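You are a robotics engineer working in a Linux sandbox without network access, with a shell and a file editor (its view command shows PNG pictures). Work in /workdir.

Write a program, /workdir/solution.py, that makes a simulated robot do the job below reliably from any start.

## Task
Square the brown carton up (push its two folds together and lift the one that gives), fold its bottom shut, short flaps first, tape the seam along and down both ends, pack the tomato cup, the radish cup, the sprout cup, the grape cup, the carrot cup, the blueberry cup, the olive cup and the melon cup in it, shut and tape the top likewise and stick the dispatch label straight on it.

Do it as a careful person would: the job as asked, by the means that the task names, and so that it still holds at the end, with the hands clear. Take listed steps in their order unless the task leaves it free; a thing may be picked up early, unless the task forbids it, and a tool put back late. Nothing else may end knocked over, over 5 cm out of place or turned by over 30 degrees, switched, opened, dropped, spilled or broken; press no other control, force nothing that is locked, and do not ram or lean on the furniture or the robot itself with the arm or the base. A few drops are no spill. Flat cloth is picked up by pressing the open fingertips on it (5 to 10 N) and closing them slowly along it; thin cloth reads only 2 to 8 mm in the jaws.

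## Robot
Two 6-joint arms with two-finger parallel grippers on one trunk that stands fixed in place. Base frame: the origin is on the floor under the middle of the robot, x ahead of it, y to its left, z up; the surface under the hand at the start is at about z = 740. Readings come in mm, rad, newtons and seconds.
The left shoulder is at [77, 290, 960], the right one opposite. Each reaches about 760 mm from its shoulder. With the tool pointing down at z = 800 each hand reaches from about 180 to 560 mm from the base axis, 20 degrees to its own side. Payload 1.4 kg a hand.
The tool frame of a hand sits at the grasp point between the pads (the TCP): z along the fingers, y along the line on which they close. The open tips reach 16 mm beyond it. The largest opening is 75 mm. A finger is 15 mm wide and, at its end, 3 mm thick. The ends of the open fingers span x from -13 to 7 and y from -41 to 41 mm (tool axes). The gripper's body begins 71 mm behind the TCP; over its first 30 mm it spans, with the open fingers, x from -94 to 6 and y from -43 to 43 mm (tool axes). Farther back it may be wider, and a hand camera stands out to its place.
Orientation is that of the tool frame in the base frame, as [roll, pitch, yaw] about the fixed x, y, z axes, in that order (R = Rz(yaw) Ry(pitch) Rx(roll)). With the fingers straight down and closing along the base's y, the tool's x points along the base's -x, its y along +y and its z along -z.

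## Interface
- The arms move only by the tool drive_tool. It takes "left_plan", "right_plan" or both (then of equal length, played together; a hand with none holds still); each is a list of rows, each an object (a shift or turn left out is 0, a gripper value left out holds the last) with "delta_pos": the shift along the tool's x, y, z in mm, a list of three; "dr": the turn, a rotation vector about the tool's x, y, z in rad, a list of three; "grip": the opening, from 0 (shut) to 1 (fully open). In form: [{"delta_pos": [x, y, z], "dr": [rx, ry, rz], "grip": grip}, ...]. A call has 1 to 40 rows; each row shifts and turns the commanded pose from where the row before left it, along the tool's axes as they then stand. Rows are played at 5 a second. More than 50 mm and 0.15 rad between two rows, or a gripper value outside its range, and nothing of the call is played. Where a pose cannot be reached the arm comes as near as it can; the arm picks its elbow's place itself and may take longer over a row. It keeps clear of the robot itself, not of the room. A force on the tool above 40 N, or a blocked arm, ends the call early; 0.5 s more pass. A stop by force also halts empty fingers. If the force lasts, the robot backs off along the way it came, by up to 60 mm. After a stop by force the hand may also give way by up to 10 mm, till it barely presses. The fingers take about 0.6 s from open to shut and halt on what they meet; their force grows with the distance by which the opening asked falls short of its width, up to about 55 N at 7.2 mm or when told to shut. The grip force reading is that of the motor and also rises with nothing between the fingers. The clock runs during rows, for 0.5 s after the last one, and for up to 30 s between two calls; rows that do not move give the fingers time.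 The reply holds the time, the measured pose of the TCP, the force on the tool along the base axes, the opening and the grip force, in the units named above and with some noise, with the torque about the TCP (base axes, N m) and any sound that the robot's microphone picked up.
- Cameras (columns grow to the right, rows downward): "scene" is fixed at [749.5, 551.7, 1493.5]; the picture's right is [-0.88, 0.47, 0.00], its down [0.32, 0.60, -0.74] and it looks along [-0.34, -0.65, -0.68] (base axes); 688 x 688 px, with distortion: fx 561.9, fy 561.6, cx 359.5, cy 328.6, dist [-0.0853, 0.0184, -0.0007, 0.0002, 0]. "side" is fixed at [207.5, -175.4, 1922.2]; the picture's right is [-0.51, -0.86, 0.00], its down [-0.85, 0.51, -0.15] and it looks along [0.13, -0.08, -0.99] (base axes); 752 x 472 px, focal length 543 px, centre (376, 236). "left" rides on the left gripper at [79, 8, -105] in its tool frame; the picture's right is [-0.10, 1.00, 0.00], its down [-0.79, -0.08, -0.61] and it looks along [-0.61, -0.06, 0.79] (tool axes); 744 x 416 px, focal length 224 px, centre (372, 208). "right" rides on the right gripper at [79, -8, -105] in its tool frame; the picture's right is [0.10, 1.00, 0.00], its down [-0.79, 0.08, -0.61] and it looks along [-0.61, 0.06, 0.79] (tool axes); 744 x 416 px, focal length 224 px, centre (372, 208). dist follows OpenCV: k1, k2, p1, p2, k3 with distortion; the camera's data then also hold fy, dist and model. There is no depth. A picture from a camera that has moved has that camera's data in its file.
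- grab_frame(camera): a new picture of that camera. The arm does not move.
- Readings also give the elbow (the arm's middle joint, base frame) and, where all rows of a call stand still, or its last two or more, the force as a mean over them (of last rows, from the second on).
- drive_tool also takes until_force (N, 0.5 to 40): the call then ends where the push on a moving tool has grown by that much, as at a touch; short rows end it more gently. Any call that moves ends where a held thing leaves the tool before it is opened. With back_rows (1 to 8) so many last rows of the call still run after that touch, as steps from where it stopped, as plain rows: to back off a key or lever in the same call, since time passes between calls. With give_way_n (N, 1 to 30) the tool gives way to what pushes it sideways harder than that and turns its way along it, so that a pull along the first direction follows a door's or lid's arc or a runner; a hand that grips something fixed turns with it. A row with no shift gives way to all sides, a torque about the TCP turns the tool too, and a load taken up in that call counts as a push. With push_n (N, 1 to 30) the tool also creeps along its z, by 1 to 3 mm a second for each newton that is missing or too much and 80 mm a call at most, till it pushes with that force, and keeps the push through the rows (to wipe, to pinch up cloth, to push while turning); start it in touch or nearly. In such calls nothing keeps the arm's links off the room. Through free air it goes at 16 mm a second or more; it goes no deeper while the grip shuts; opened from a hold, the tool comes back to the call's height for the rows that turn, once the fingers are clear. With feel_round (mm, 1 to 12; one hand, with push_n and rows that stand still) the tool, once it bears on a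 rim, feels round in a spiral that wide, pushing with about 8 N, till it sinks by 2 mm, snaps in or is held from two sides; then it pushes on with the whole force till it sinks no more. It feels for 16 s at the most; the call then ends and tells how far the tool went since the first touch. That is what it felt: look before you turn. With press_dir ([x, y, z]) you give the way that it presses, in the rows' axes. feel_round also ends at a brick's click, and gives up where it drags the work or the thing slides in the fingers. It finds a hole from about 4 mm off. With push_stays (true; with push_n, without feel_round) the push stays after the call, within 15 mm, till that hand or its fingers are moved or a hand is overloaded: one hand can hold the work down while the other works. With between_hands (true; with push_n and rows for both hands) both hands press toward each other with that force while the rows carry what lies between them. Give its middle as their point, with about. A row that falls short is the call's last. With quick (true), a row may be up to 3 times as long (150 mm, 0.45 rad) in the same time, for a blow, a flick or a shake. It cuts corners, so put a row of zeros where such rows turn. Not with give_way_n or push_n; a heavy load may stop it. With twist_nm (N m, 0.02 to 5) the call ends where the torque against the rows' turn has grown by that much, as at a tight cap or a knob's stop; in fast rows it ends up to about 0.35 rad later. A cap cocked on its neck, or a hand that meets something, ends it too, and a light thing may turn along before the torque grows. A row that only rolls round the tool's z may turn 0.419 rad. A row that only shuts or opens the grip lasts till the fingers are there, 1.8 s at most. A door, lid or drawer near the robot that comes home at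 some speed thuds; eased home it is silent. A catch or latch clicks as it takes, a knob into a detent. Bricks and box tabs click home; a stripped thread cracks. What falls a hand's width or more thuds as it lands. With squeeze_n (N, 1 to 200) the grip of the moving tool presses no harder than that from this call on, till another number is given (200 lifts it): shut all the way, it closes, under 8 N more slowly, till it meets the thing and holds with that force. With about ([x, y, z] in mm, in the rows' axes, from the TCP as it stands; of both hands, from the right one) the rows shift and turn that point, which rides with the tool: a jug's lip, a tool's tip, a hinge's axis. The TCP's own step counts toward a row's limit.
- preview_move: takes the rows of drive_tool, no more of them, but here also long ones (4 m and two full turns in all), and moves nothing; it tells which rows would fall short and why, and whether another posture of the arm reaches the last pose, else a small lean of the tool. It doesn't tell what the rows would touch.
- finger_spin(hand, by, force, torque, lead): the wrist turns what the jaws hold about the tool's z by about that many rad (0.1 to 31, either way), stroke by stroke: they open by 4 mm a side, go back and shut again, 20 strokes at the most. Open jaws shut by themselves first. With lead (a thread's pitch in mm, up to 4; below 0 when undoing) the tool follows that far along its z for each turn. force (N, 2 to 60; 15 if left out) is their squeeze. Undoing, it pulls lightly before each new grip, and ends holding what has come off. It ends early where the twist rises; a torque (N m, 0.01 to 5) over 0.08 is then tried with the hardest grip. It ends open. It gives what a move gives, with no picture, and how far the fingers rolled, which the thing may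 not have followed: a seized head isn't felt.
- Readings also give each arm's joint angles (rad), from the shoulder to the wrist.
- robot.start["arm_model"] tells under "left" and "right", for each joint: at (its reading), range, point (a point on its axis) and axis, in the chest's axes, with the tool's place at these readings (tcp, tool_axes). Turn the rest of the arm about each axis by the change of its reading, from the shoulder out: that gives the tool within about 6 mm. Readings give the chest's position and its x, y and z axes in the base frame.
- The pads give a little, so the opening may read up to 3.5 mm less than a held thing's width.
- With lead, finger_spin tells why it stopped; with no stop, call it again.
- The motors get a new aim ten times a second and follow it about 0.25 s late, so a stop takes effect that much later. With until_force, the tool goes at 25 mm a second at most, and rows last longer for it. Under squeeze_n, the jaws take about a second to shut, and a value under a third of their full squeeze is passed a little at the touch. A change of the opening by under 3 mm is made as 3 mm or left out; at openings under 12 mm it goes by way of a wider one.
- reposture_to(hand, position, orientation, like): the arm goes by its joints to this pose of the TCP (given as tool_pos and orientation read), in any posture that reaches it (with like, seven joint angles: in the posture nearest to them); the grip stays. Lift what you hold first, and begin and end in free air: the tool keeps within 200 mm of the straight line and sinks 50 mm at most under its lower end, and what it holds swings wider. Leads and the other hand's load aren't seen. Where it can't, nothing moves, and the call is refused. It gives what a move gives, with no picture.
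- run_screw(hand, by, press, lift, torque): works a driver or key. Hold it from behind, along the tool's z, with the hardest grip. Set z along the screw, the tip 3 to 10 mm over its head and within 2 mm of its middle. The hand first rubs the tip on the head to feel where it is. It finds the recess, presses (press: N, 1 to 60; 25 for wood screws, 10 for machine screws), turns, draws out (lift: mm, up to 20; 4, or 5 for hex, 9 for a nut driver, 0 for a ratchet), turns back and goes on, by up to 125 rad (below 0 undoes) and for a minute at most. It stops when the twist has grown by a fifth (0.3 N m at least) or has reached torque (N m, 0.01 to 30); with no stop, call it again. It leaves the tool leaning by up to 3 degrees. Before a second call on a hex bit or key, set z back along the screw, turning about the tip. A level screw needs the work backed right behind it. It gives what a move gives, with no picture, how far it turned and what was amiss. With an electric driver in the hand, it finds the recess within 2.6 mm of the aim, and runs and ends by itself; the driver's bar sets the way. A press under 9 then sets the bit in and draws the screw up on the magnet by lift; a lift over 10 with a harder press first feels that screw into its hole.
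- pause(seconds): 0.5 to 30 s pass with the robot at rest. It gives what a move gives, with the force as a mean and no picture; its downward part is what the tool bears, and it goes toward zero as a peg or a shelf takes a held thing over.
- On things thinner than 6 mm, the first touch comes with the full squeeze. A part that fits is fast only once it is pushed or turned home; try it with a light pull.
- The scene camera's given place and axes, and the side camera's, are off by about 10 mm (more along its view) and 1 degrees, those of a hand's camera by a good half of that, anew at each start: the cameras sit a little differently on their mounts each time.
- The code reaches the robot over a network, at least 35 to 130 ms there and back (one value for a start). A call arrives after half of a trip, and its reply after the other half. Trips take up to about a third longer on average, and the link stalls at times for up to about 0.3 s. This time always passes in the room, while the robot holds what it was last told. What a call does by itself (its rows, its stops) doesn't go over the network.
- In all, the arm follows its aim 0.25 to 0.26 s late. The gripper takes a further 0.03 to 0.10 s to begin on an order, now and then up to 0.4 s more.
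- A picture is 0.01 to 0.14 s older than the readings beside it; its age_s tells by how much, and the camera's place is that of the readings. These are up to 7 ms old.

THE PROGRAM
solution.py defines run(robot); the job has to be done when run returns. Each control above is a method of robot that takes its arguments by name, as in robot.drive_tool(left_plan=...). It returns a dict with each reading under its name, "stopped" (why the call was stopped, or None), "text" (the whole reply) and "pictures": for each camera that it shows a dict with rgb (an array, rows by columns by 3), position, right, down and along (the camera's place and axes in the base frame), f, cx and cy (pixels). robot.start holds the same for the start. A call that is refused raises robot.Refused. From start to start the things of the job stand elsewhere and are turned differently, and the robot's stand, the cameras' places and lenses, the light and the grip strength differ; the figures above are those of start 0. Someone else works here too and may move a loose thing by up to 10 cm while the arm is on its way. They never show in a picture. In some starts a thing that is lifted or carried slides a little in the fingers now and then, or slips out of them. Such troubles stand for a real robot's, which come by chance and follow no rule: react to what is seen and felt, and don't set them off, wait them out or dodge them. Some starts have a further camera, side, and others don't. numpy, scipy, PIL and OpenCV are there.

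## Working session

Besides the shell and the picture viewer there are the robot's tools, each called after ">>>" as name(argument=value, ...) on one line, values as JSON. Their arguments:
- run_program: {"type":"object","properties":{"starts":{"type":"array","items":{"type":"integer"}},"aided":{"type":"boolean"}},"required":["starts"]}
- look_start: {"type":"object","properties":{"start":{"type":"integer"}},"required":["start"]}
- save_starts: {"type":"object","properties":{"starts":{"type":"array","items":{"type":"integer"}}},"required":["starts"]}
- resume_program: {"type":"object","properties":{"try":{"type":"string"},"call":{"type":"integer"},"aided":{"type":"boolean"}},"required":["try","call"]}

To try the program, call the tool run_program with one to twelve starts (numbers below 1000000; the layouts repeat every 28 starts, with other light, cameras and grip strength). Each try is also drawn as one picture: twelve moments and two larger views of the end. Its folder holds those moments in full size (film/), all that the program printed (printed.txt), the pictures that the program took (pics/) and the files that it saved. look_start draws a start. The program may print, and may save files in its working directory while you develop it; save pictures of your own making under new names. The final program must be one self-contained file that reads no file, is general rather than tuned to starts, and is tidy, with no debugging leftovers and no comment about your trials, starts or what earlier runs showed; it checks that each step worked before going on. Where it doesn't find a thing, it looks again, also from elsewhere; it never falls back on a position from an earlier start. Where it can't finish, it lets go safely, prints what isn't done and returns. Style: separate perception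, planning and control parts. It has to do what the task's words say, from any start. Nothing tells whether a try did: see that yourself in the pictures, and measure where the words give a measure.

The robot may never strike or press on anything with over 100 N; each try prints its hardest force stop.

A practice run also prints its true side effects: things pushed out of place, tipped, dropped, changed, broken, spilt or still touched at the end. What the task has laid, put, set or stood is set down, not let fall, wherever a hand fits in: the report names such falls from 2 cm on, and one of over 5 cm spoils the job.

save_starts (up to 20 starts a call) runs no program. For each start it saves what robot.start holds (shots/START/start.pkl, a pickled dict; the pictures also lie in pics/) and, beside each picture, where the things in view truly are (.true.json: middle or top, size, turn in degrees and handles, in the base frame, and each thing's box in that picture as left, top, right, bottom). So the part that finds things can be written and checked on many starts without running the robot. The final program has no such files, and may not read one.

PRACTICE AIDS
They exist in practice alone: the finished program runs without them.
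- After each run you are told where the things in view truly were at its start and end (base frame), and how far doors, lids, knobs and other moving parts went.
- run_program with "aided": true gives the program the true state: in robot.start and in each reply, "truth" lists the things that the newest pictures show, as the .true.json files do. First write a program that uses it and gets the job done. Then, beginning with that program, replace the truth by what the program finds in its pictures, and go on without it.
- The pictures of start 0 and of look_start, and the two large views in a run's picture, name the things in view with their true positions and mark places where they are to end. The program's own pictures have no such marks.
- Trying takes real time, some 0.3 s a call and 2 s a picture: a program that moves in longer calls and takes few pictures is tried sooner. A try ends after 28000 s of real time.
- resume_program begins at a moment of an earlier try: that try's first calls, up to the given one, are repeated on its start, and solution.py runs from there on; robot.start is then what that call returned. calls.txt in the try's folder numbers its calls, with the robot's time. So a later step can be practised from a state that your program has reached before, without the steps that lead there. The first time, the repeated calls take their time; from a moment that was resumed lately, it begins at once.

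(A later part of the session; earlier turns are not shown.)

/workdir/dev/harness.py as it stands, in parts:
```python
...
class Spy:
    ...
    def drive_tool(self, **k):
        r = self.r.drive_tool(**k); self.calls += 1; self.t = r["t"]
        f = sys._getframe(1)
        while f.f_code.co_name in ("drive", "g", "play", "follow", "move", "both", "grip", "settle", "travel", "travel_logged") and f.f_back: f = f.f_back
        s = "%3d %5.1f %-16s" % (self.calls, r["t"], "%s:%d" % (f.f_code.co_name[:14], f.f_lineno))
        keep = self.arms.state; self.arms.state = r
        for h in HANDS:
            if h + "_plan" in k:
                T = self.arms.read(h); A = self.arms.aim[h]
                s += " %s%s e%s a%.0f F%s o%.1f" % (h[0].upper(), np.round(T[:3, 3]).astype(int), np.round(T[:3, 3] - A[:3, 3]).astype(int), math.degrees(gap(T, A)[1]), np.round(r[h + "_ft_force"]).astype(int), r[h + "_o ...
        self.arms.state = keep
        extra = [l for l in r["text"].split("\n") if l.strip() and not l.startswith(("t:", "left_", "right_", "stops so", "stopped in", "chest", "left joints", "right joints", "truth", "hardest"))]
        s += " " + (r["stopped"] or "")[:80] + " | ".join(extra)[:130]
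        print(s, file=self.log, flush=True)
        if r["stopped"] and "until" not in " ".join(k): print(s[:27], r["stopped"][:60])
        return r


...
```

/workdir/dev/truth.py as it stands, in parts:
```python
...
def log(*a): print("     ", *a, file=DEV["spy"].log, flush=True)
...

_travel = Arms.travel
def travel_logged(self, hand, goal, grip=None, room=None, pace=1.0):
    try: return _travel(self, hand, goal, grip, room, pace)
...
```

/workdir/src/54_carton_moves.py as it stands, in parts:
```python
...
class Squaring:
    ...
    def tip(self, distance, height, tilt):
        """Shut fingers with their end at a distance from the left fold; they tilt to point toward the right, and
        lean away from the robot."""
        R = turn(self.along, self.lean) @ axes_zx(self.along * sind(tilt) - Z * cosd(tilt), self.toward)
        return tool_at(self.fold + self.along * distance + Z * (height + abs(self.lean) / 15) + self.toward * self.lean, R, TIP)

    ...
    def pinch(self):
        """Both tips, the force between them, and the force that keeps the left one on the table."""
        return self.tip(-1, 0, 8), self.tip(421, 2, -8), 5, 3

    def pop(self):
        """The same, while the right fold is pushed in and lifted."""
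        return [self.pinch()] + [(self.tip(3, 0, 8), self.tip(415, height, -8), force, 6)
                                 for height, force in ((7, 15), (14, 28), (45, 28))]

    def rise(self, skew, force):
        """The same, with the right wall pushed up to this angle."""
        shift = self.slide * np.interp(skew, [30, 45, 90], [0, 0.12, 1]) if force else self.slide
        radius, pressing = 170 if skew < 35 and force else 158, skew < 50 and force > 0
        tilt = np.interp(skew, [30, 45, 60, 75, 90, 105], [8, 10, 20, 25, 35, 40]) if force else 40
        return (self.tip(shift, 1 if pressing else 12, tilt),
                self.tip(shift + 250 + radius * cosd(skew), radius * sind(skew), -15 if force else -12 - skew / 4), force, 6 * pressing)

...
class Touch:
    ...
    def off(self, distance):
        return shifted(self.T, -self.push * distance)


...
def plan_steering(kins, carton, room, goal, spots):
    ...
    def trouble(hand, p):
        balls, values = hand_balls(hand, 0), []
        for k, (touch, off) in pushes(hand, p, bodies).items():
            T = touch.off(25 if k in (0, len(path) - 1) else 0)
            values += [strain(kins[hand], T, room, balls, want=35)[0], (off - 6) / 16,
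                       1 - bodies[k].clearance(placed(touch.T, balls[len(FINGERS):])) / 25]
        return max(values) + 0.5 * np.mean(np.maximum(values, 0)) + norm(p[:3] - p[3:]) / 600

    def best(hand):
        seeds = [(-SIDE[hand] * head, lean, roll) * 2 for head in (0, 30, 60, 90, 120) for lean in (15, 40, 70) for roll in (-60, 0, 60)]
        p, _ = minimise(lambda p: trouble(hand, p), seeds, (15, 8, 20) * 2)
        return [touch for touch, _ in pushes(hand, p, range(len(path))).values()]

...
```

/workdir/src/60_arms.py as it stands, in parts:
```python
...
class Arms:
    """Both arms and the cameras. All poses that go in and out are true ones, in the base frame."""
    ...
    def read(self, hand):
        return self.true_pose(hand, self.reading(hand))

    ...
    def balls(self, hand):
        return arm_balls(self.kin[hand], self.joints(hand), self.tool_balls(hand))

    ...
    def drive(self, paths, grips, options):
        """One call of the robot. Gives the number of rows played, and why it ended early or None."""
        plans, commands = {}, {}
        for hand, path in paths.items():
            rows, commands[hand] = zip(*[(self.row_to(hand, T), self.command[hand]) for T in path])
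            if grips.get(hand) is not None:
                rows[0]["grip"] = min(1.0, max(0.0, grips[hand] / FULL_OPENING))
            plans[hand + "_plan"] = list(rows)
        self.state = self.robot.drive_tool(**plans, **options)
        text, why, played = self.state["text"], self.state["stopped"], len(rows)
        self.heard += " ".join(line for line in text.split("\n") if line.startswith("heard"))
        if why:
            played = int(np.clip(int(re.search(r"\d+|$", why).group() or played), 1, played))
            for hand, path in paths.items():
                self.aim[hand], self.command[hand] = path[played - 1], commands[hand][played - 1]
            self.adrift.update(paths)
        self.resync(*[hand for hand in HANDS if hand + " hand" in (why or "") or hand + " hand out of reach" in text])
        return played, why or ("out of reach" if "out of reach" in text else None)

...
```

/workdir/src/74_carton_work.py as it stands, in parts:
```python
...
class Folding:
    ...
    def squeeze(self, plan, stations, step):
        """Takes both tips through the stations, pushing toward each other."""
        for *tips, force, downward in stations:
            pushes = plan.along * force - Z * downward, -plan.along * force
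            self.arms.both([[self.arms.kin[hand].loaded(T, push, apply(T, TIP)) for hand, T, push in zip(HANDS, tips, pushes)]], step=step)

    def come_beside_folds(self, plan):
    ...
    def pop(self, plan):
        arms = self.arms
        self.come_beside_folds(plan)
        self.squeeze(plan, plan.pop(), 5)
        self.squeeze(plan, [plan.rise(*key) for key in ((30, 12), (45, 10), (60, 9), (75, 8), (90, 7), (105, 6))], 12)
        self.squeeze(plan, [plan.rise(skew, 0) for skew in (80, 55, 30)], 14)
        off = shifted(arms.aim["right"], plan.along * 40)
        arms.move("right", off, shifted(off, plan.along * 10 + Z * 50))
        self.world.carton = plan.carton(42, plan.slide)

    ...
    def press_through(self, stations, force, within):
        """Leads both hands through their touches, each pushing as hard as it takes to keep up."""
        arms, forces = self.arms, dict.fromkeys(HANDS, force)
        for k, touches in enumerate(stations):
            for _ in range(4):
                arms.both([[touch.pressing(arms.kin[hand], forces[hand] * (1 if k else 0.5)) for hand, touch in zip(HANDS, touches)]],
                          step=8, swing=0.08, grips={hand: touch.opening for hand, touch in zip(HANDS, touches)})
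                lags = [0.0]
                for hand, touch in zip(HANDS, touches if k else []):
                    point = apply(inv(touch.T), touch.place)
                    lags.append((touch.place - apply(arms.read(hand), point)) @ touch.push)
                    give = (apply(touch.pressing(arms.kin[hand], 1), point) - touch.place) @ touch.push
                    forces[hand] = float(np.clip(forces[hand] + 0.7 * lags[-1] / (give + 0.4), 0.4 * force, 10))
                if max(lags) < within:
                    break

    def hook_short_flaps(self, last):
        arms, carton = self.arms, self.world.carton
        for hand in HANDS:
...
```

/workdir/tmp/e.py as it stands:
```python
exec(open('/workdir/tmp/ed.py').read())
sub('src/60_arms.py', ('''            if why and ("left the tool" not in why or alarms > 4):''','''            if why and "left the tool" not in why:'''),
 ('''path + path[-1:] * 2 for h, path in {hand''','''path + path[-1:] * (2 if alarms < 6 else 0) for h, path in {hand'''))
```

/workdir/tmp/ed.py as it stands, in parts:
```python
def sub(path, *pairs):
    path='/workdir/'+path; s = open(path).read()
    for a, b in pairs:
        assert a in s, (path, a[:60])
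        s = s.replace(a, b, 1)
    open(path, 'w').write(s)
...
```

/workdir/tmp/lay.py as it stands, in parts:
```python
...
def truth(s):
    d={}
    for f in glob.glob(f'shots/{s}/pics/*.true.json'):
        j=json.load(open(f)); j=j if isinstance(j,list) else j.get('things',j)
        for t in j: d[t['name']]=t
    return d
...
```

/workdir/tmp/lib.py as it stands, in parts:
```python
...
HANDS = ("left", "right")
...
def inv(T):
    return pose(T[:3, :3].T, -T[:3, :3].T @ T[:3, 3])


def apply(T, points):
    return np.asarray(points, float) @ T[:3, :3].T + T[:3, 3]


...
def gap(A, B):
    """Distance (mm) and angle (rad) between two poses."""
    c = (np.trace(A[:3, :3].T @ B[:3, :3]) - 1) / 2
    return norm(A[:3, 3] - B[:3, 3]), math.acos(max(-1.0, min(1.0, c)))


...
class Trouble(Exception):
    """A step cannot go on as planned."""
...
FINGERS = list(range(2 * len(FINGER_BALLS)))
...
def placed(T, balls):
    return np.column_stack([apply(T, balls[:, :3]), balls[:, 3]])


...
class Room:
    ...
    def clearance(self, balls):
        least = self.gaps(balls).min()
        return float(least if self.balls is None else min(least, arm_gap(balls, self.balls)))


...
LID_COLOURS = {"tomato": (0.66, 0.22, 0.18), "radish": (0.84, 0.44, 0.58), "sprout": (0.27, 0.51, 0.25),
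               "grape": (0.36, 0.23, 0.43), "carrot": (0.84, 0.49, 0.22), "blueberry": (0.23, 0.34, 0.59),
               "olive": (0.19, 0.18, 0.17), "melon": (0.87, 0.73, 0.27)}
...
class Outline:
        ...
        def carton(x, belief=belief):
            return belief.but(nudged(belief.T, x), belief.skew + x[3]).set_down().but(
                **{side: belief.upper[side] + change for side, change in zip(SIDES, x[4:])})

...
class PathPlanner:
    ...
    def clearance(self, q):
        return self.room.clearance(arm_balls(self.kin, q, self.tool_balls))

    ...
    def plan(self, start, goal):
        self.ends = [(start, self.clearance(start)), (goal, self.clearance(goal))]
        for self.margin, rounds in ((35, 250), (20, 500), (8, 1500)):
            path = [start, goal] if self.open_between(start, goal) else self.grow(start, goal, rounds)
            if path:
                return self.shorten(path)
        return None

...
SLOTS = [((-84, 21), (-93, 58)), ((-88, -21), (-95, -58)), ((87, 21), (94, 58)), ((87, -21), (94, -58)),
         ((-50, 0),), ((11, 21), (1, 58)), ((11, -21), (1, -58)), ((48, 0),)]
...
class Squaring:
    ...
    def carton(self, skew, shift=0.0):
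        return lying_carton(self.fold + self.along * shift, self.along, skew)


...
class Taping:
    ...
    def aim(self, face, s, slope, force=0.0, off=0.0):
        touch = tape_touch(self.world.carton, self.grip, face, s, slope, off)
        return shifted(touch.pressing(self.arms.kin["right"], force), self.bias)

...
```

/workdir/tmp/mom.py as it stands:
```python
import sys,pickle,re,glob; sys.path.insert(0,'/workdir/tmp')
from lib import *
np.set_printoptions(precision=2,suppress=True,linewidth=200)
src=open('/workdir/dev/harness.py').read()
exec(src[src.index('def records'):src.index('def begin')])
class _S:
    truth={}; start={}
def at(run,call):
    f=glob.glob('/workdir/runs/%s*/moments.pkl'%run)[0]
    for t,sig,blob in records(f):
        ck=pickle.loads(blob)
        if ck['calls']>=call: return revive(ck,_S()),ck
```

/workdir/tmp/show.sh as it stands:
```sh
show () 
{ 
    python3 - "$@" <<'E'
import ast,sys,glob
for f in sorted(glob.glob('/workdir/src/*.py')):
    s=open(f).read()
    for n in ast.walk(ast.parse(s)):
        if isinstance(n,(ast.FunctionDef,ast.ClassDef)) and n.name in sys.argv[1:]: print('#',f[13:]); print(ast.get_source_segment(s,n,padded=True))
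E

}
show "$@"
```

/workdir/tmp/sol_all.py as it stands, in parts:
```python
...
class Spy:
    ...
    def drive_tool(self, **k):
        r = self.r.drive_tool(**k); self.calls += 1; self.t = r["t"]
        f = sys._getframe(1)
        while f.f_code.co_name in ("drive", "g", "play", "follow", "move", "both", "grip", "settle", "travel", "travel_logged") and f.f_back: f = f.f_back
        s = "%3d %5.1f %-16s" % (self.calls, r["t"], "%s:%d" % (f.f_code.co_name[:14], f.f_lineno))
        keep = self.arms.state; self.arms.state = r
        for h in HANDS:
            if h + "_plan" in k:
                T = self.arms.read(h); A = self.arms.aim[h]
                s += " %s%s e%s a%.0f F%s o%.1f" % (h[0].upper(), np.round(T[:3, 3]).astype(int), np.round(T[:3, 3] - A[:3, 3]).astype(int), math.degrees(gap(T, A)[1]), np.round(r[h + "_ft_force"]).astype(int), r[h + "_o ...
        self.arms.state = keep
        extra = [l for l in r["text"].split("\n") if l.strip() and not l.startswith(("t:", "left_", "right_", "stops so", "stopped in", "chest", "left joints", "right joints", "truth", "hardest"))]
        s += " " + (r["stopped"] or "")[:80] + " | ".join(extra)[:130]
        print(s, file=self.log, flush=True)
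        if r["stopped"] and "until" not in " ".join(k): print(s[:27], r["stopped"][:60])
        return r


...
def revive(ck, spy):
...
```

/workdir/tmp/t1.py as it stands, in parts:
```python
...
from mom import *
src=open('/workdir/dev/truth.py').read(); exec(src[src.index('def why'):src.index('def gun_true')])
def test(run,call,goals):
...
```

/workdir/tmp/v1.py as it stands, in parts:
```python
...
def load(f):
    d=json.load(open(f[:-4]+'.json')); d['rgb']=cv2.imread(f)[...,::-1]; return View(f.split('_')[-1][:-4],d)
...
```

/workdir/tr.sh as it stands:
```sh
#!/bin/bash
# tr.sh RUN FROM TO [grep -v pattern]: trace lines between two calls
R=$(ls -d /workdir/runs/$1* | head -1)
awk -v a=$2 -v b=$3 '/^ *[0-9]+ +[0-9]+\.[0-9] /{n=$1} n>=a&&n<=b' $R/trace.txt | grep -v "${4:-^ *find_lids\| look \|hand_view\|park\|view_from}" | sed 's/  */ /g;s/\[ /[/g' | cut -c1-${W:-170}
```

```bash
cd /workdir && cat > tmp/e1.py <<'EOF'
exec(open('/workdir/tmp/ed.py').read())
sub('src/54_carton_moves.py', ('''                       1 - bodies[k].clearance(placed(touch.T, balls[len(FINGERS):])) / 25]
''', '''                       1 - bodies[k].clearance(placed(touch.T, balls[len(FINGERS):])) / 25,
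                       1.5 - bodies[k].clearance(placed(touch.off(25), balls)) / 10]
'''), ("seeds, (15, 8, 20) * 2)\n        return [touch", "seeds, (15, 8, 20) * 2, rounds=20)\n        return [touch"),
('''    def pop(self):
        """The same, while the right fold is pushed in and lifted."""
        return [self.pinch()] + [(self.tip(3, 0, 8), self.tip(415, height, -8), force, 6)
                                 for height, force in ((7, 15), (14, 28), (45, 28))]
''', '''    def pop(self, force):
        """The same, while the right fold is pushed in and lifted."""
        return [(self.tip(3, 0, 8), self.tip(415, height, -8), push, 6) for height, push in ((7, 15), (14, force), (45, force))]
'''))
sub('src/74_carton_work.py', ('''        self.come_beside_folds(plan)
        self.squeeze(plan, plan.pop(), 5)
        self.squeeze(plan, [plan.rise(*key) for key in ((30, 12), (45, 10),''', '''
        def span():
            return gap(*map(arms.read, HANDS))[0]

        self.come_beside_folds(plan)
        self.squeeze(plan, [plan.pinch()], 5)
        flat_span = span()
        for force in (28, 31, 33):
            self.squeeze(plan, plan.pop(force), 5)
            self.squeeze(plan, [plan.rise(30, 12)], 12)
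            if span() < flat_span - 9.5:
                break
        else:
            self.squeeze(plan, [plan.pinch()], 8)
            raise Trouble("the carton's fold does not give")
        self.squeeze(plan, [plan.rise(*key) for key in ((45, 10),'''),
('''                if max(lags) < within:
                    break
''', '''                if max(lags) < within:
                    break
            if max(lags) > 24:
                raise Trouble("the carton does not give way")
'''))
sub('src/60_arms.py', ('''        plans, commands = {}, {}
''', '''        plans, commands = {}, {}
        moving = [hand for hand, path in paths.items() if gap(self.aim[hand], path[-1])[0] > 0.1]
'''), ('''or hand + " hand out of reach" in text])''', '''
                      or hand in moving and hand + " hand out of reach" in text])'''), ('in (why or "") \n', 'in (why or "")\n'))
sub('dev/truth.py', ('''_travel = Arms.travel
''', '''_both = Arms.both
def both_logged(self, *a, **k):
    f = sys._getframe(1)
    if f.f_code.co_name == "press_through" and max(f.f_locals.get("lags", [0])) > 8: log("lags", np.round(f.f_locals["lags"][1:]), f.f_locals["k"])
    return _both(self, *a, **k)
Arms.both = both_logged
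_travel = Arms.travel
'''))
sub('dev/harness.py', ('"travel_logged")', '"travel_logged", "both_logged")'))
EOF
python3 tmp/e1.py && cat src/70_eyes.py src/72_handling.py src/78_labelling.py src/90_run.py
```

```text
# ======================================================== control: looking

UNSEEN = [box(pose(None, [880, 0, 860]), [260, 900, 150])]
OVERVIEWS = {"left": [(430, 250), (520, 0), (330, 480), (680, 300)], "right": [(430, -450), (520, -150), (330, -650), (620, -500)]}


class Eyes:
    """Takes the cameras to where they see a thing, and keeps the world up to date."""

    def __init__(self, arms):
        self.arms, self.world, self.views = arms, arms.world, []

    def fixed_views(self):
        return [view for view in map(self.arms.look, ("scene", "side")) if view]

    def hand_view(self, hand, points, eye):
        arms = self.arms
        for seed in (1, 2):
            try:
                arms.travel(hand, plan_view(arms.kin[hand], hand, arms.room(hand), arms.tool_balls(hand), points, eye,
                                            arms.joints(hand), seed))
                break
            except Slip:
                raise
            except Trouble:
                continue
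        return arms.look(hand)

    def view_from(self, hand, points, way, distance):
        """A picture from a direction whose y counts toward the hand's own side."""
        return self.hand_view(hand, points, np.mean(points, axis=0) + unit(vec(*way) * vec(1, SIDE[hand], 1)) * distance)

    def overview(self, hand, spot):
        self.arms.park(OTHER[hand])
        return self.view_from(hand, [vec(*spot, TABLE) + heading(way) * 130 for way in range(0, 360, 90)], (-0.25, 0.1, 1), 400)

    def calibrate(self):
        """Each hand looks at the lids in many postures."""
        arms, calibration = self.arms, self.arms.calibration
        for hand in HANDS:
            arms.park(OTHER[hand])
            done = []
            for count, main in ((3, True), (6, True), (3, False)):
                self.world.cups = {name: p - Z * CUP_HEIGHT for name, p in calibration.lids.items()}
                lids = np.array(list(calibration.lids.values()))
                grouped = np.linalg.norm(lids - np.median(lids, axis=0), axis=1) < 450
                lids = lids[grouped if main else ~grouped & (lids[:, 1] * SIDE[hand] > 0)]
                stops = len(lids) and plan_survey(arms.kin[hand], hand, arms.room(hand), arms.tool_balls(hand), lids, count, done, len(done))
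                while stops:
                    done.append(stops.pop(int(np.argmin(np.linalg.norm(np.array(stops) - arms.joints(hand), axis=1)))))
                    with contextlib.suppress(Trouble):
                        arms.travel(hand, arms.kin[hand].forward(done[-1]))
                    calibration.add(arms.look(hand))
                calibration.solve()
                arms.recalibrated()

    def take_stock(self):
        """Finds the things in all pictures so far. Gives the names of those that are missing."""
        world, calibration = self.world, self.arms.calibration
        calibration.refine()
        self.arms.recalibrated()
        views = calibration.views
        world.cups = {name: p - Z * CUP_HEIGHT for name, p in calibration.lids.items()}
        world.carton, world.gun = find_flat_carton(views), find_gun(views)
        if world.carton is not None:
            world.table = find_table(views, world.carton)
            world.label, world.leaflet = find_label(views, world.table), find_leaflet(views, world.table) or UNSEEN
        things = {"carton": world.carton, "tape gun": world.gun, "label": world.label}
        return [name for name in things if things[name] is None] + [name + " cup" for name in LID_COLOURS if name not in world.cups]

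    def survey(self):
        arms, calibration = self.arms, self.arms.calibration
        self.world.leaflet = UNSEEN
        for hand in HANDS:
            arms.park(hand)
        for view in self.fixed_views():
            calibration.add(view)
        for hand in HANDS:
            for spot in OVERVIEWS[hand][:2]:
                calibration.add(self.overview(hand, spot))
        if len(calibration.lids) < 3:
            raise Trouble("the cups are not to be seen")
        self.calibrate()
        if self.take_stock():
            for hand in HANDS:
                for spot in OVERVIEWS[hand][2:]:
                    calibration.add(self.overview(hand, spot))
            missing = self.take_stock()
            if missing:
                raise Trouble("not found: " + ", ".join(missing))

    def note_cups(self, view, *names):
        """Takes from a picture the places of the named cups on the table, and of others that have been moved."""
        world, found = self.world, find_lids(view)
        unseen = [foot for name, foot in world.cups.items() if name not in found and name not in world.fallen]
        found = {name: lid for name, lid in found.items() if all(norm(flat(lid - foot)) > 20 for foot in unseen)}
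        for name, lid in found.items():
            standing = name in world.cups and name not in world.packed and name not in world.fallen
            if name in names or (standing and norm(flat(lid - world.cups[name])) > 4 * view.doubt):
                world.cups[name] = lid - Z * CUP_HEIGHT
        return found

    def fit(self, views, or_else=()):
        """Takes the carton from pictures; it may be as believed, or as one of the others. False if it is neither."""
        beliefs = [self.world.carton, *or_else]
        carton, share = fit_carton(views, *beliefs)
        if share < 0.75:
            aside = [belief.but(nudged(belief.T, [*heading(way)[:2] * 60, 0])) for belief in beliefs for way in range(0, 360, 60)]
            carton, share = fit_carton(views, carton, *aside)
        if share > 0.6:
            self.world.carton = carton
        return share > 0.6

    def carton(self, *hands, or_else=()):
        """Looks at the carton with the fixed cameras and those of the named hands, if need be from a second place."""
        points = corners(self.world.carton.shapes())[::5]
        for way in ((-0.3, 0.55, 0.78), (-0.45, 0.3, 0.85)):
            self.views = [self.view_from(hand, points, way, 400) for hand in hands] + self.fixed_views()
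            for view in self.views:
                self.note_cups(view)
            if self.fit(self.views, or_else):
                return self.world.carton
        raise Trouble("the carton is not as it should be")

    def taped(self):
        """Whether the carton, just seen, has tape along its seam and down its right wall."""
        carton = self.world.carton
        wall = self.view_from("right", apply(carton.T, [[HALF_LENGTH, 0, 0], [HALF_LENGTH, 0, HALF_HEIGHT]]), (-0.3, 0.8, 0.5), 230)
        return not (tape_cover([*self.views, wall], carton) < [0.85, 0.6]).any()

    def gun(self):
        for way, distance in (((-0.25, 0, 1), 290), ((-0.3, 0.4, 0.85), 380), ((-0.1, -0.2, 1), 450)):
            view = self.view_from("right", apply(self.world.gun, [[-60, 0, 0], [130, 65, 20], [165, 0, 20]]), way, distance)
            found = find_gun([view] + (self.fixed_views() if distance > 300 else []), self.world.gun if distance < 400 else None)
            if found is not None:
                moved, self.world.gun = gap(found, self.world.gun)[0], found
                if moved < 120 or distance > 400:
                    return found
        raise Trouble("the tape gun is not to be seen")

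    def label(self):
        L = self.world.label
        for back, up in ((70, 200), (40, 300)):
            view = self.hand_view("right", corners(feeder_shapes(L)), L[:3, 3] - L[:3, 1] * back + Z * up)
            found = find_label([view], self.world.table, L)
            if found is not None:
                self.world.label = found
                return found
        raise Trouble("the label is not on its feeder")

    def stuck_label(self):
        spot = label_spot(self.world.carton)
        return find_stuck_label([self.view_from("left", corners([box(spot, [60, 80, 0])]), (-0.25, 0.3, 1), 260)], spot)

    def cup(self, hand, name):
        """Where a cup stands on the table, or None if it is not seen standing near its last place. It is looked at
        steeply, as from aside the lid of a lying cup can pass for that of a standing one."""
        world, misses = self.world, 0
        for _ in range(4):
            lid = world.cups[name] + Z * CUP_HEIGHT
            back = unit(flat(self.arms.kin[hand].base - lid))
            eye = lid + (back * 60 + cross(back, Z) * 60 + Z * 330 if misses else back * 130 + Z * 250)
            if name not in self.note_cups(self.hand_view(hand, [lid + heading(way) * 40 for way in (0, 120, 240)], eye), name):
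                misses += 1
            elif norm(flat(world.cups[name] - lid)) < 30:
                world.fallen.pop(name, None)
                return world.cups[name]
            if misses == 2:
                break
        return None

    def still_there(self, hand, name):
        """Whether a hand that hovers over a cup sees it where it was."""
        foot, view = self.world.cups[name], self.arms.look(hand)
        self.note_cups(view)
        lid = locate_lid(view, name, foot + Z * CUP_HEIGHT, 12)
        return lid is not None and norm(flat(lid - foot)) < 8 and norm(self.world.cups[name] - foot) < 5

    def fallen_cup(self, hand, name):
        """The frame of a cup that lies near its last place. Once found, it is looked at from close by."""
        def seen(way, distance, reach):
            place = self.world.cups[name]
            view = self.view_from(hand, [place + heading(side) * max(60, reach / 2) for side in range(0, 360, 90)], way, distance)
            C = find_lying_cup(view, name, place, reach)
            if C is not None:
                self.world.left(name, C)
            return C is not None

        for way, distance, reach in (((-0.25, 0.1, 1), 340, 160), ((-0.1, 0.3, 1), 400, 260), ((-0.3, -0.2, 1), 440, 360)):
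            if seen(way, distance, reach) and seen(way, 270, 40):
                return self.world.fallen[name]
        raise Trouble("the %s cup is not to be seen" % name)

    def contents(self, hand):
        """Looks into the carton from above. Gives the names of the cups that stand in it."""
        world, floor = self.world, apply(self.world.carton.T, Z * FLOOR)
        view = self.hand_view(hand, apply(world.carton.T, [[x, y, 60] for x in (-110, 110) for y in (-70, 70)]), floor + Z * 400)
        self.fit([view] + self.fixed_views())
        lids = {name: locate_lid(view, name, world.cups[name] + Z * CUP_HEIGHT, 30) for name in world.packed}
        world.cups.update({name: lid - Z * CUP_HEIGHT for name, lid in lids.items() if lid is not None})
        return [name for name, lid in lids.items() if lid is not None]


# =============================================== control: cups and the tape gun

class Handling:
    """Takes, carries and sets down the cups and the tape gun."""

    def __init__(self, arms, eyes):
        self.arms, self.eyes, self.world = arms, eyes, arms.world
        self.gun_grip = self.lean = None

    def hand_for(self, name):
        hand = min(HANDS, key=lambda hand: norm(flat(self.world.cups[name] - self.arms.kin[hand].base)) - 70 * SIDE[hand])
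        self.arms.park(OTHER[hand])
        return hand

    def find(self, hand, name):
        """Where a cup stands. One that has fallen over is stood up first."""
        for _ in range(5):
            foot = self.eyes.cup(hand, name)
            if foot is not None:
                return foot
            self.right_cup(hand, name, self.eyes.fallen_cup(hand, name))
        raise Trouble("the %s cup does not stand" % name)

    def hover(self, hand, grip):
        self.arms.travel(hand, over(grip, 70), grip=FULL_OPENING)
        self.arms.move(hand, over(grip, 38))
        self.arms.settle(hand, over(grip, 38))

    def lift_cup(self, hand, name, C, grip, lean):
        """From where the hand hovers. False if the fingers have not met the lid."""
        arms = self.arms
        arms.move(hand, shifted(arms.aim[hand], grip[:3, 3] - over(grip, 38)[:3, 3]), step=15)
        arms.grip(hand, 0, 2, squeeze_n=12)
        if not 44 < arms.opening(hand) < 58:
            arms.grip(hand, FULL_OPENING, 2)
            arms.move(hand, over(grip, 70))
            return False
        self.world.taken(name)
        self.lean, arms.load[hand] = lean, cup_load(name, inv(C) @ grip)
        arms.move(hand, over(grip, 80), step=20)
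        return True

    def take_cup(self, hand, name, head, lean):
        """False if the cup is no longer where it was seen, or has not come with the hand."""
        foot = self.world.cups[name]
        grip = cup_grip(foot, head, lean)
        self.hover(hand, grip)
        if not self.eyes.still_there(hand, name):
            self.arms.move(hand, over(grip, 70))
            if self.eyes.cup(hand, name) is None or norm(self.world.cups[name] - foot) > 5:
                return False
            self.hover(hand, grip)
        return self.lift_cup(hand, name, pose(None, foot), grip, lean)

    def leave_cup(self, hand, name, C, grip):
        arms = self.arms
        arms.travel(hand, over(grip, 80))
        arms.move(hand, over(grip, 15), shifted(grip, -Z), step=15)
        arms.let_go(hand, FULL_OPENING)
        self.world.left(name, C)
        arms.move(hand, over(grip, 70), step=20)

    def stand_cup(self, hand, name, foot, head):
        self.leave_cup(hand, name, pose(None, foot), cup_grip(foot, head, self.lean))

    def right_cup(self, hand, name, C):
        """Stands a lying cup up or, where the hand cannot do that, lays it so that it can."""
        kin, room = self.arms.kin[hand], self.arms.room(hand).without(name)
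        spots = free_spots(self.world, kin, room, handy_spot(kin), np.zeros((0, 4)))
        righting = best_move(kin, hand, room, righting_grips(kin, hand, room, C), spots)
        value, *plan = righting if righting[0] < 1.1 else plan_lying_move(kin, hand, room, C, spots)
        if value > 1.3:
            raise Trouble("there is no way to stand the %s cup up" % name)
        grip = side_grip(C, plan[0])
        self.hover(hand, grip)
        if not self.lift_cup(hand, name, C, grip, plan[0]):
            return
        if righting[0] < 1.1:
            self.stand_cup(hand, name, *plan[2:])
        else:
            self.leave_cup(hand, name, plan[1], side_grip(plan[1], plan[0]))

    def shift_cup(self, name, near, keep_out):
        """Stands a cup on a free spot of the table, close to `near` and clear of the given balls."""
        arms, world, hand = self.arms, self.world, self.hand_for(name)
        for _ in range(4):
            foot = self.find(hand, name)
            room = arms.room(hand).without(name)
            value, *plan = plan_cup_move(arms.kin[hand], hand, room, foot, free_spots(world, arms.kin[hand], room, near, keep_out))
            if value > 1.3:
                break
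            lean, head, spot, last = plan
            if self.take_cup(hand, name, head, lean):
                return self.stand_cup(hand, name, spot, last)
        raise Trouble("there is no way to move the %s cup" % name)

    def reach_into_carton(self, hand, poses, **options):
        """Finds out on the first of the poses how far the hand is off, and makes up for it on the others."""
        arms = self.arms
        arms.move(hand, poses[0], step=15)
        arms.settle(hand, poses[0], np.zeros(3), within=1.0)
        bias = arms.aim[hand][:3, 3] - poses[0][:3, 3]
        arms.move(hand, *[shifted(T, bias) for T in poses[1:]], **options)

    def lower_into_carton(self, hand, name, slot, way):
        arms, world = self.arms, self.world
        arms.travel(hand, way[0])
        self.reach_into_carton(hand, [*way[1:3], shifted(way[3], -Z * 2)], step=10)
        arms.let_go(hand, RELEASE)
        arms.move(hand, shifted(arms.aim[hand], Z * 38), step=15)
        arms.move(hand, way[1], step=15, grip=0)
        start = apply(way[3], vec(-6, 0, 2)) * [1, 1, 0] + on_floor(world.carton, slot[0]) * Z
        if len(slot) > 1:
            nudger = "right" if slot[0][0] < -60 else "left"
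            poses = plan_nudge(arms.kin[nudger], nudger, Room(world.groups()), start, on_floor(world.carton, slot[1]))
            if nudger != hand:
                arms.move(hand, way[0])
                arms.park(hand)
                hand = nudger
                arms.travel(hand, shifted(poses[0], Z * 110), grip=0)
            self.reach_into_carton(hand, poses, step=7)
        world.cups[name] = on_floor(world.carton, slot[-1])
        world.packed.append(name)
        arms.move(hand, way[1] if len(slot) == 1 else shifted(arms.aim[hand], Z * 40))

    def pack(self, name, slot):
        """Stands a cup in a slot of the carton, if need be by way of a handier spot on the table."""
        arms, world, relays = self.arms, self.world, 0
        for _ in range(6):
            hand = self.hand_for(name)
            foot = self.find(hand, name)
            kin, room = arms.kin[hand], arms.room(hand).without(name)
            value, lean, head, way = plan_cup_into(kin, hand, room, world.carton, foot, vec(*slot[0]))
            if relays < 2 and grip_options(kin, hand, room, foot, lean)[0] > 0.8:
                self.shift_cup(name, handy_spot(kin) - X * 40 * relays, np.zeros((0, 4)))
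                relays += 1
            elif value < 1.5 and self.take_cup(hand, name, head, lean):
                return self.lower_into_carton(hand, name, slot, way)
        raise Trouble("there is no way to pack the %s cup" % name)

    def clear(self, balls):
        """Stands fallen cups up, and moves those that stand among the balls out of the way."""
        for name in list(self.world.fallen):
            self.find(self.hand_for(name), name)
        for name in cups_among(self.world, balls):
            self.shift_cup(name, self.world.cups[name], balls)

    def put_aside(self, hand, gun_rest):
        """Sets down the cup or the gun that a hand holds."""
        arms, load = self.arms, self.arms.load[hand]
        if load.name == "tape gun":
            arms.move(hand, shifted(arms.read(hand), Z * 40), step=10)
            self.leave_gun(gun_rest, self.gun_grip)
        elif load.name in LID_COLOURS:
            room = arms.room(hand)
            spots = free_spots(self.world, arms.kin[hand], room, arms.read(hand)[:3, 3], np.zeros((0, 4)))
            _, head, k = min((*grip_options(arms.kin[hand], hand, room, spot, self.lean), k) for k, spot in enumerate(spots))
            self.stand_cup(hand, load.name, spots[k], head)

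    def lift_gun(self, grip, sure):
        """False if the gun is no longer seen where it was, or the fingers have not met its handle."""
        arms, hand = self.arms, "right"
        T = self.world.gun @ grip
        arms.travel(hand, shifted(T, Z * 110), grip=52)
        arms.move(hand, shifted(T, Z * 45))
        arms.settle(hand, shifted(T, Z * 45))
        seen = find_gun([arms.look(hand)], self.world.gun)
        if sure if seen is None else gap(seen, self.world.gun)[0] < 14:
            arms.move(hand, shifted(arms.aim[hand], -Z * 45), step=15)
            arms.grip(hand, 0, 2, squeeze_n=200)
            if 17 < arms.opening(hand) < 25:
                self.world.taken("tape gun")
                self.gun_grip, arms.load[hand] = grip, gun_load(grip)
            else:
                arms.let_go(hand, 52)
        arms.move(hand, shifted(T, Z * 90), step=15)
        return arms.load[hand] is not NO_LOAD

    def take_gun(self, *grips, goal=None):
        """Takes the gun by the handiest of the grips, with a view to where it is to go. Gives that grip."""
        for attempt in range(6):
            before = self.world.gun
            places = [G for G in (self.eyes.gun(), goal) if G is not None]
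            room = self.arms.room("right").without("gun")
            grip = min(grips, key=lambda grip: max(0.5, *(gun_strain(self.arms.kin["right"], room, G @ grip) for G in places)))
            try:
                if self.lift_gun(grip, attempt > 0 and gap(before, places[0])[0] < 8):
                    return grip
            except Slip as slip:
                print("Trouble:", slip)
        raise Trouble("the tape gun does not stay in the fingers")

    def leave_gun(self, G, grip):
        arms, hand, T = self.arms, "right", G @ grip
        arms.travel(hand, shifted(T, Z * 90), pace=0.6)
        arms.move(hand, shifted(T, Z * 15), T, step=15)
        arms.let_go(hand, 52)
        self.world.left("tape gun", G)
        arms.move(hand, shifted(T, Z * 110))


# ====================================================== control: labelling

class Labelling:
    """Peels the label off its feeder, lays it on the carton and rubs it down."""

    def __init__(self, arms, eyes):
        self.arms, self.eyes, self.world = arms, eyes, arms.world

    def take(self, L, slant, pitch):
        arms, grip = self.arms, label_grip(L, slant, pitch, 3.5)
        ready = shifted(grip, -L[:3, 1] * 35)
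        arms.travel("right", ready, grip=34)
        arms.settle("right", ready)
        arms.move("right", shifted(arms.aim["right"], L[:3, 1] * 35), step=10)
        arms.grip("right", 0, 3, squeeze_n=200)
        arms.move("right", *[label_grip(L, slant, pitch, angle) for angle in (10, 20, 30, 40)],
                  shifted(label_grip(L, slant, pitch, 40), Z * 55), step=6)

    def lay(self, spot, slant, pitch):
        """The free end touches first. The left hand holds it down while the right one lets go."""
        arms, kin = self.arms, self.arms.kin["left"]
        above, low = label_grip(spot, slant, pitch, pitch + 13), label_grip(spot, slant, pitch, 5)
        arms.load["right"] = Load("label", balls=np.array([[-5, -10, 65, 42.0]]))
        arms.travel("right", shifted(above, Z * 50), pace=0.7)
        arms.load["right"] = NO_LOAD
        arms.move("right", shifted(above, Z * 8), step=8)
        arms.settle("right", shifted(above, Z * 8), vec(-5, 0, 8))
        bias = arms.aim["right"][:3, 3] - shifted(above, Z * 8)[:3, 3]
        arms.move("right", *[shifted(label_grip(spot, slant, pitch, angle), 0.5 * bias) for angle in np.linspace(pitch + 13, 5, 6)], step=5)
        first = wiping(spot, 0, 35)
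        arms.travel("left", first.off(40), grip=first.opening)
        arms.move("left", first.T, *[wiping(spot, 0, y).pressing(kin, 6) for y in (35, 48, 0)], step=8)
        arms.move("right", shifted(low, Z * 4), grip=9)
        arms.move("right", *[shifted(low, Z * up - spot[:3, 1] * back) for back, up in ((12, 4), (35, 9), (40, 45))], step=6)

    def rub_down(self, spot):
        arms, kin = self.arms, self.arms.kin["left"]
        strokes = [(x, y * way) for x, way in zip((0, 14, 27, -14, -27), itertools.cycle((1, -1))) for y in (48, -48)]
        arms.move("left", *[wiping(spot, x, y).pressing(kin, 7) for x, y in [(0, -48)] + strokes], step=12)
        arms.move("left", wiping(spot, *strokes[-1]).off(60))


def run(robot):
    job = Job(robot)
    steps = job.steps()
    try:
        while steps:
            steps[0][1]()
            steps.pop(0)
    except Exception as trouble:
        print("Stopped: %s. Not done: %s." % (trouble, ", ".join(name for name, _ in steps)))
            job.free_hands()
    for hand in HANDS:
            job.arms.park(hand)
```

```bash
cd /workdir && grep -h "left the tool" runs/0[89]*/trace.txt runs/1*/trace.txt | grep -v "press_thr\|withdraw\|lean_on\|roll\|crease\|press_long\|shut_long\|hold_long\|squeeze\|carry_by\|leave:\|rub_down\|let_go" | sed 's/  */ /g;s/\[ /[/g;s/the held thing.*//;s/stopped in//' | cut -c1-130; grep -h "Trouble" runs/11[25]*/printed.txt | sort | uniq -c | sort -rn | head -20
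```

```text
343 666.8 take_cup:1603 R[321 -526 872] e[-1 -2 0] a1 F[0 0 0] o36.2  row 4 (right hand): 
130 239.3 bend_past_squa:1852 L[350 77 807] e[5 -140 -148] a19 F[0 -2 0] o0.0  row 4 (right hand): 
187 355.7 bend_past_squa:2371 L[403 85 796] e[-3 -142 -159] a19 F[1 -1 0] o0.0  row 4 (right hand): 
197 359.7 bend_past_squa:2371 L[405 85 797] e[-3 -142 -158] a19 F[0 0 0] o0.0  row 4 (right hand): 
898 1859.4 take_gun:2351 R[255 -514 854] e[-1 2 -5] a1 F[0 0 -1] o0.0  row 7 (right hand): 
511 1088.8 take_cup:2249 L[194 382 875] e[-1 -1 -2] a0 F[-2 0 -2] o42.4  row 4 (left hand): 
149 310.4 leave_cup:2386 L[323 432 840] e[-88 -46 -6] a45 F[1 1 -1] o23.5  row 10 (left hand): 
104 240.8 lift_cup:2370 R[246 -668 881] e[2 -1 0] a1 F[0 -1 -2] o21.2  row 5 (right hand): 
192 387.1 lift_cup:2370 L[225 358 882] e[-2 2 0] a1 F[2 0 -2] o43.4  row 4 (left hand): 
619 1241.8 lift_cup:2393 L[394 307 876] e[1 2 2] a0 F[1 0 -1] o42.1  row 5 (left hand): 
 70 184.5 lift_cup:2393 L[360 198 876] e[0 0 -1] a0 F[-1 0 -3] o42.5  row 5 (left hand): 
819 1696.6 lift_gun:2529 R[249 -499 826] e[1 1 -33] a1 F[1 0 0] o0.0  row 4 (right hand): 
      2 Trouble: the tape gun has slipped out of the right hand
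      2 Trouble: something is in the right arm's way
      2 Trouble: no clear way for the left arm
      2 Trouble: a pose is out of the right arm's reach
      1 [survey 60] [ready_gun 120] [square_up 201] [stand_up 215] [seal_bottom 425] [turn_over 452] [pack 684] Trouble: the long flaps are not shut
      1 [survey 58] [ready_gun 76] [square_up 194] [stand_up 208] Trouble: a pose is out of the right arm's reach
      1 [survey 58] [ready_gun 75] [square_up 158] [stand_up 172] [seal_bottom 335] [turn_over 362] [pack 650] Trouble: no clear way for the left arm
      1 [survey 58] [ready_gun 138] [square_up 221] [stand_up 235] [seal_bottom 396] [turn_over 423] [pack 644] Trouble: something is in the right arm's way
      1 [ready_gun 140] [square_up 221] [stand_up 236] [seal_bottom 397] [turn_over 424] [pack 685] Trouble: the long flaps are not shut
      1 Trouble: the tomato has slipped out of the left hand
      1 Trouble: the melon has slipped out of the left hand
      1 Trouble: the grape has slipped out of the left hand
      1 Trouble: stopped in row 7 (right hand): the force on the tool passed its limit at 44 N (the readings are from after the stop)
      1 Trouble: stopped in row 7 (left hand): the force on the tool passed its limit at 40 N (the readings are from after the stop)
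      1 Trouble: stopped in row 6 (right hand): the force on the tool passed its limit at 47 N (the readings are from after the stop)
      1 Trouble: stopped in row 5 (left hand): the force on the tool passed its limit at 46 N (the readings are from after the stop)
      1 Trouble: stopped in row 5 (left hand): the force on the tool passed its limit at 43 N (the readings are from after the stop)
      1 Trouble: stopped in row 3 (left hand): the force on the tool passed its limit at 47 N (the readings are from after the stop)
      1 Trouble: stopped in row 2 (left hand): the held thing left the tool
      1 Trouble: stopped in row 2 (left hand): the force on the tool passed its limit at 53 N (the readings are from after the stop)
```

```bash
cd /workdir && grep -n -B1 -A6 "^SLOTS\|^FLOOR" src/52_grips.py | head -30; bash tmp/show.sh plan_nudge plan_cup_into on_floor; cat src/*.py > tmp/lib.py; cat > tmp/t2.py <<'EOF'
import sys; sys.path.insert(0,'/workdir/tmp')
from mom import *
for f in sorted(glob.glob('/workdir/runs/115*/ck_*_pack.pkl')):
    job=revive(pickle.load(open(f,'rb')),_S()) if 0 else None
    ck=pickle.load(open(f,'rb')); import mom; job=revive(ck,mom._S()); w=job.world
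    print(f[14:26],' '.join('%s%s'%(n[:2],(apply(inv(w.carton.T),w.cups[n])[:2]-s[-1]).round().astype(int)) for n,s in zip(LID_COLOURS,SLOTS)))
EOF
python3 tmp/t2.py | sed 's/\[ */[/g;s/  */ /g'
```

```text
93-
94:SLOTS = [((-84, 21), (-93, 58)), ((-88, -21), (-95, -58)), ((87, 21), (94, 58)), ((87, -21), (94, -58)),
95-         ((-50, 0),), ((11, 21), (1, 58)), ((11, -21), (1, -58)), ((48, 0),)]
96:FLOOR, RELEASE = -42.0, 61.0
97-
98-
99-def on_floor(carton, spot):
100-    """The floor lies lower between the short flaps."""
101-    return apply(carton.T, [*spot, FLOOR - (BOARD if abs(spot[0]) < HALF_LENGTH - FLAP else 0)])
102-
# 52_grips.py
def on_floor(carton, spot):
    """The floor lies lower between the short flaps."""
    return apply(carton.T, [*spot, FLOOR - (BOARD if abs(spot[0]) < HALF_LENGTH - FLAP else 0)])
# 52_grips.py
def plan_cup_into(kin, hand, room, carton, foot, spot):
    """The best (strain, lean, heading at the cup, poses in the carton) by which to pack a cup."""
    middle, plans = np.interp(spot[0] * SIDE[hand], [-85, -50, 10, 50, 88], [-27, -16, 6, 31, 45]), []
    for lean in middle + vec(-3, 0, 4):
        value, head = grip_options(kin, hand, room, foot, lean)
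        there, way = plan_packing(kin, hand, room, carton, spot, lean)
        plans.append((max(value, there) + 0.1 * min(value, there) + abs(lean) / 400, lean, head, way))
    return min(plans, key=lambda plan: plan[0])
# 52_grips.py
def plan_nudge(kin, hand, room, start, goal):
    """The poses by which the backs of the shut fingers slide a cup from beside the carton's middle to its wall, where
    open fingers do not fit. The more they roll toward the cup, the lower they meet it."""
    push, fingers, palm = unit(goal - start), close_hand(hand, 0), hand_balls(hand, 0)[len(FINGERS):]
    across = cross(push, Z)
    head = bearing(across * np.sign(across @ (start - kin.base)))

    def behind_cup(p, foot, up, roll):
        R = turn(across, roll) @ down(foot, head + p[0], p[1])[:3, :3]
        return tool_at(foot - push * CUP_RADIUS + Z * (LID_SKIRT + up), R, vec(-12, 8 * np.sign(R[:, 1] @ push), 2))

    def poses(p):
        keys = (start - 4 * push, 38, p[2]), (start - 3 * push, 3, p[2]), ((start + goal) / 2, -6, p[2:].mean()), (goal + 6 * push, -8, p[3])
        return [behind_cup(p, *key) for key in (*keys, (goal - 16 * push, 45, p[2]))]

    def trouble(p):
        way = poses(p)
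        crowded = [strain(kin, T, room, fingers, want=9)[0] for T in way[1:4]] + [strain(kin, T, room, palm, want=20)[0] for T in way]
        return max(*crowded, 0.4) + abs(p[0]) / 50 + (abs(p[2] - 5) + abs(p[3] - 16)) / 100

    return poses(minimise(trouble, [(0, lean, 4, roll) for lean in (5, 40) for roll in (6, 14)], (3, 4, 2, 3), rounds=12)[0])
115_start288 to[-1 -3] ra[-4 4] sp[-4 -4] gr[-2 4] ca[1 -1] bl[-1 -3] ol[-2 7] me[-22 -4]
115_start292 to[0 0] ra[-2 6] sp[0 -2] gr[-1 5] ca[-1 0] bl[-2 -1] ol[-2 5] me[-21 2]
115_start293 to[-2 -2] ra[-4 6] sp[0 -2] gr[-3 4] ca[18 1] bl[4 -2] ol[3 3] me[-3 -1]
115_start294 to[-3 -1] ra[-4 4] sp[5 -2] gr[1 2] ca[2 1] bl[2 -2] ol[5 3] me[2 0]
115_start295 to[4 -5] ra[-1 6] sp[0 -4] gr[-2 5] ca[6 -3] bl[0 -7] ol[0 8] me[-18 -1]
115_start296 to[4 -1] ra[0 6] sp[2 -3] gr[-2 3] ca[3 0] bl[3 -2] ol[1 10] me[-3 2]
115_start297 to[0 -1] ra[-1 5] sp[3 -1] gr[2 6] ca[-1 1] bl[1 -2] ol[-2 10] me[0 2]
```

```bash
cd /workdir && cat > tmp/t2.py <<'EOF'
import sys; sys.path.insert(0,'/workdir/tmp')
from mom import *
import mom
for f in sorted(glob.glob('/workdir/runs/11[25]*/ck_*_pack.pkl')):
    ck=pickle.load(open(f,'rb')); job=revive(ck,mom._S()); w=job.world; t=ck['truth']
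    print(f[14:26],' '.join('%s%s%s'%(n[:2],apply(inv(w.carton.T),t[n+' cup']['centre']).round().astype(int),'t%d'%t[n+' cup']['tilt']) for n in ('carrot','melon','blueberry','olive')))
EOF
python3 tmp/t2.py | sed 's/\[ */[/g;s/  */ /g'; W=140 ./tr.sh 115_start288 600 660 | grep -A14 "lift_cup" | tail -16
```

```text
112_start11/ ca[-53 0 -15]t0 me[49 2 -15]t0 bl[4 54 -19]t0 ol[1 -55 -18]t0
112_start196 ca[-48 1 -15]t0 me[47 3 -15]t0 bl[2 56 -18]t0 ol[6 -54 -18]t0
112_start197 ca[-49 4 -15]t0 me[38 1 -15]t10 bl[2 57 -19]t0 ol[3 -56 -19]t0
112_start200 ca[-47 0 -13]t0 me[46 3 -13]t0 bl[2 57 -17]t0 ol[-2 -54 -16]t0
112_start202 ca[-49 -2 -14]t0 me[50 1 -14]t0 bl[2 53 -17]t0 ol[5 -58 -17]t0
115_start288 ca[-46 0 -17]t0 me[36 -4 -18]t8 bl[5 56 -20]t0 ol[3 -51 -20]t0
115_start292 ca[-49 0 -16]t0 me[35 2 -17]t9 bl[2 58 -19]t0 ol[1 -55 -19]t0
115_start293 ca[-38 2 -15]t10 me[44 0 -15]t0 bl[3 57 -18]t0 ol[4 -57 -18]t0
115_start294 ca[-48 2 -14]t0 me[50 1 -14]t0 bl[4 56 -17]t0 ol[6 -55 -17]t0
115_start295 ca[-43 1 -16]t0 me[38 2 -17]t9 bl[2 54 -19]t0 ol[5 -54 -19]t0
115_start296 ca[-50 1 -13]t0 me[44 2 -13]t0 bl[2 56 -17]t0 ol[-1 -50 -16]t0
115_start297 ca[-53 0 -13]t0 me[48 0 -13]t0 bl[2 54 -16]t0 ol[-2 -50 -16]t0
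637 1263.2 hover:2379 L[353 242 816] e[0 -1 1] a0 F[0 0 3] o74.9 
638 1264.4 lift_cup:2385 L[352 242 777] e[-1 -1 0] a0 F[-4 -1 3] o74.9 
639 1266.8 lift_cup:2386 L[352 242 776] e[-1 0 -1] a0 F[0 1 0] o53.0 
640 1268.1 lift_cup:2393 L[353 242 854] e[0 -1 -3] a0 F[-2 0 -2] o53.0 
641 1273.1 leave_cup:2410 L[399 327 856] e[-1 -1 -1] a1 F[4 -2 -1] o53.0 
642 1275.1 leave_cup:2411 L[399 328 777] e[-1 0 1] a0 F[0 0 1] o53.0 
643 1275.9 let_go:2087 L[399 328 776] e[-1 -1 0] a0 F[-2 0 2] o53.0 
644 1277.0 let_go:2088 L[400 328 777] e[0 -1 1] a0 F[0 -1 2] o74.9 
645 1278.4 leave_cup:2414 L[398 328 846] e[-2 0 -1] a0 F[0 0 -3] o74.9 
654 1293.5 hover:2378 L[398 322 844] e[0 1 -1] a0 F[0 -1 2] o74.9 
655 1294.5 hover:2379 L[398 321 813] e[-1 0 0] a1 F[-2 -1 2] o74.9 
656 1295.6 lift_cup:2385 L[398 320 774] e[-1 0 0] a1 F[-2 0 2] o74.9 
657 1298.0 lift_cup:2386 L[398 320 773] e[0 -1 -1] a0 F[2 2 0] o53.0 
658 1299.3 lift_cup:2393 L[399 322 850] e[1 1 -4] a0 F[0 0 -3] o53.0 
659 1304.1 leave_cup:2410 L[390 300 872] e[-1 -1 -2] a0 F[4 2 -1] o53.0 
660 1306.1 leave_cup:2411 L[392 300 794] e[0 -1 1] a1 F[0 1 5] o53.0 
```

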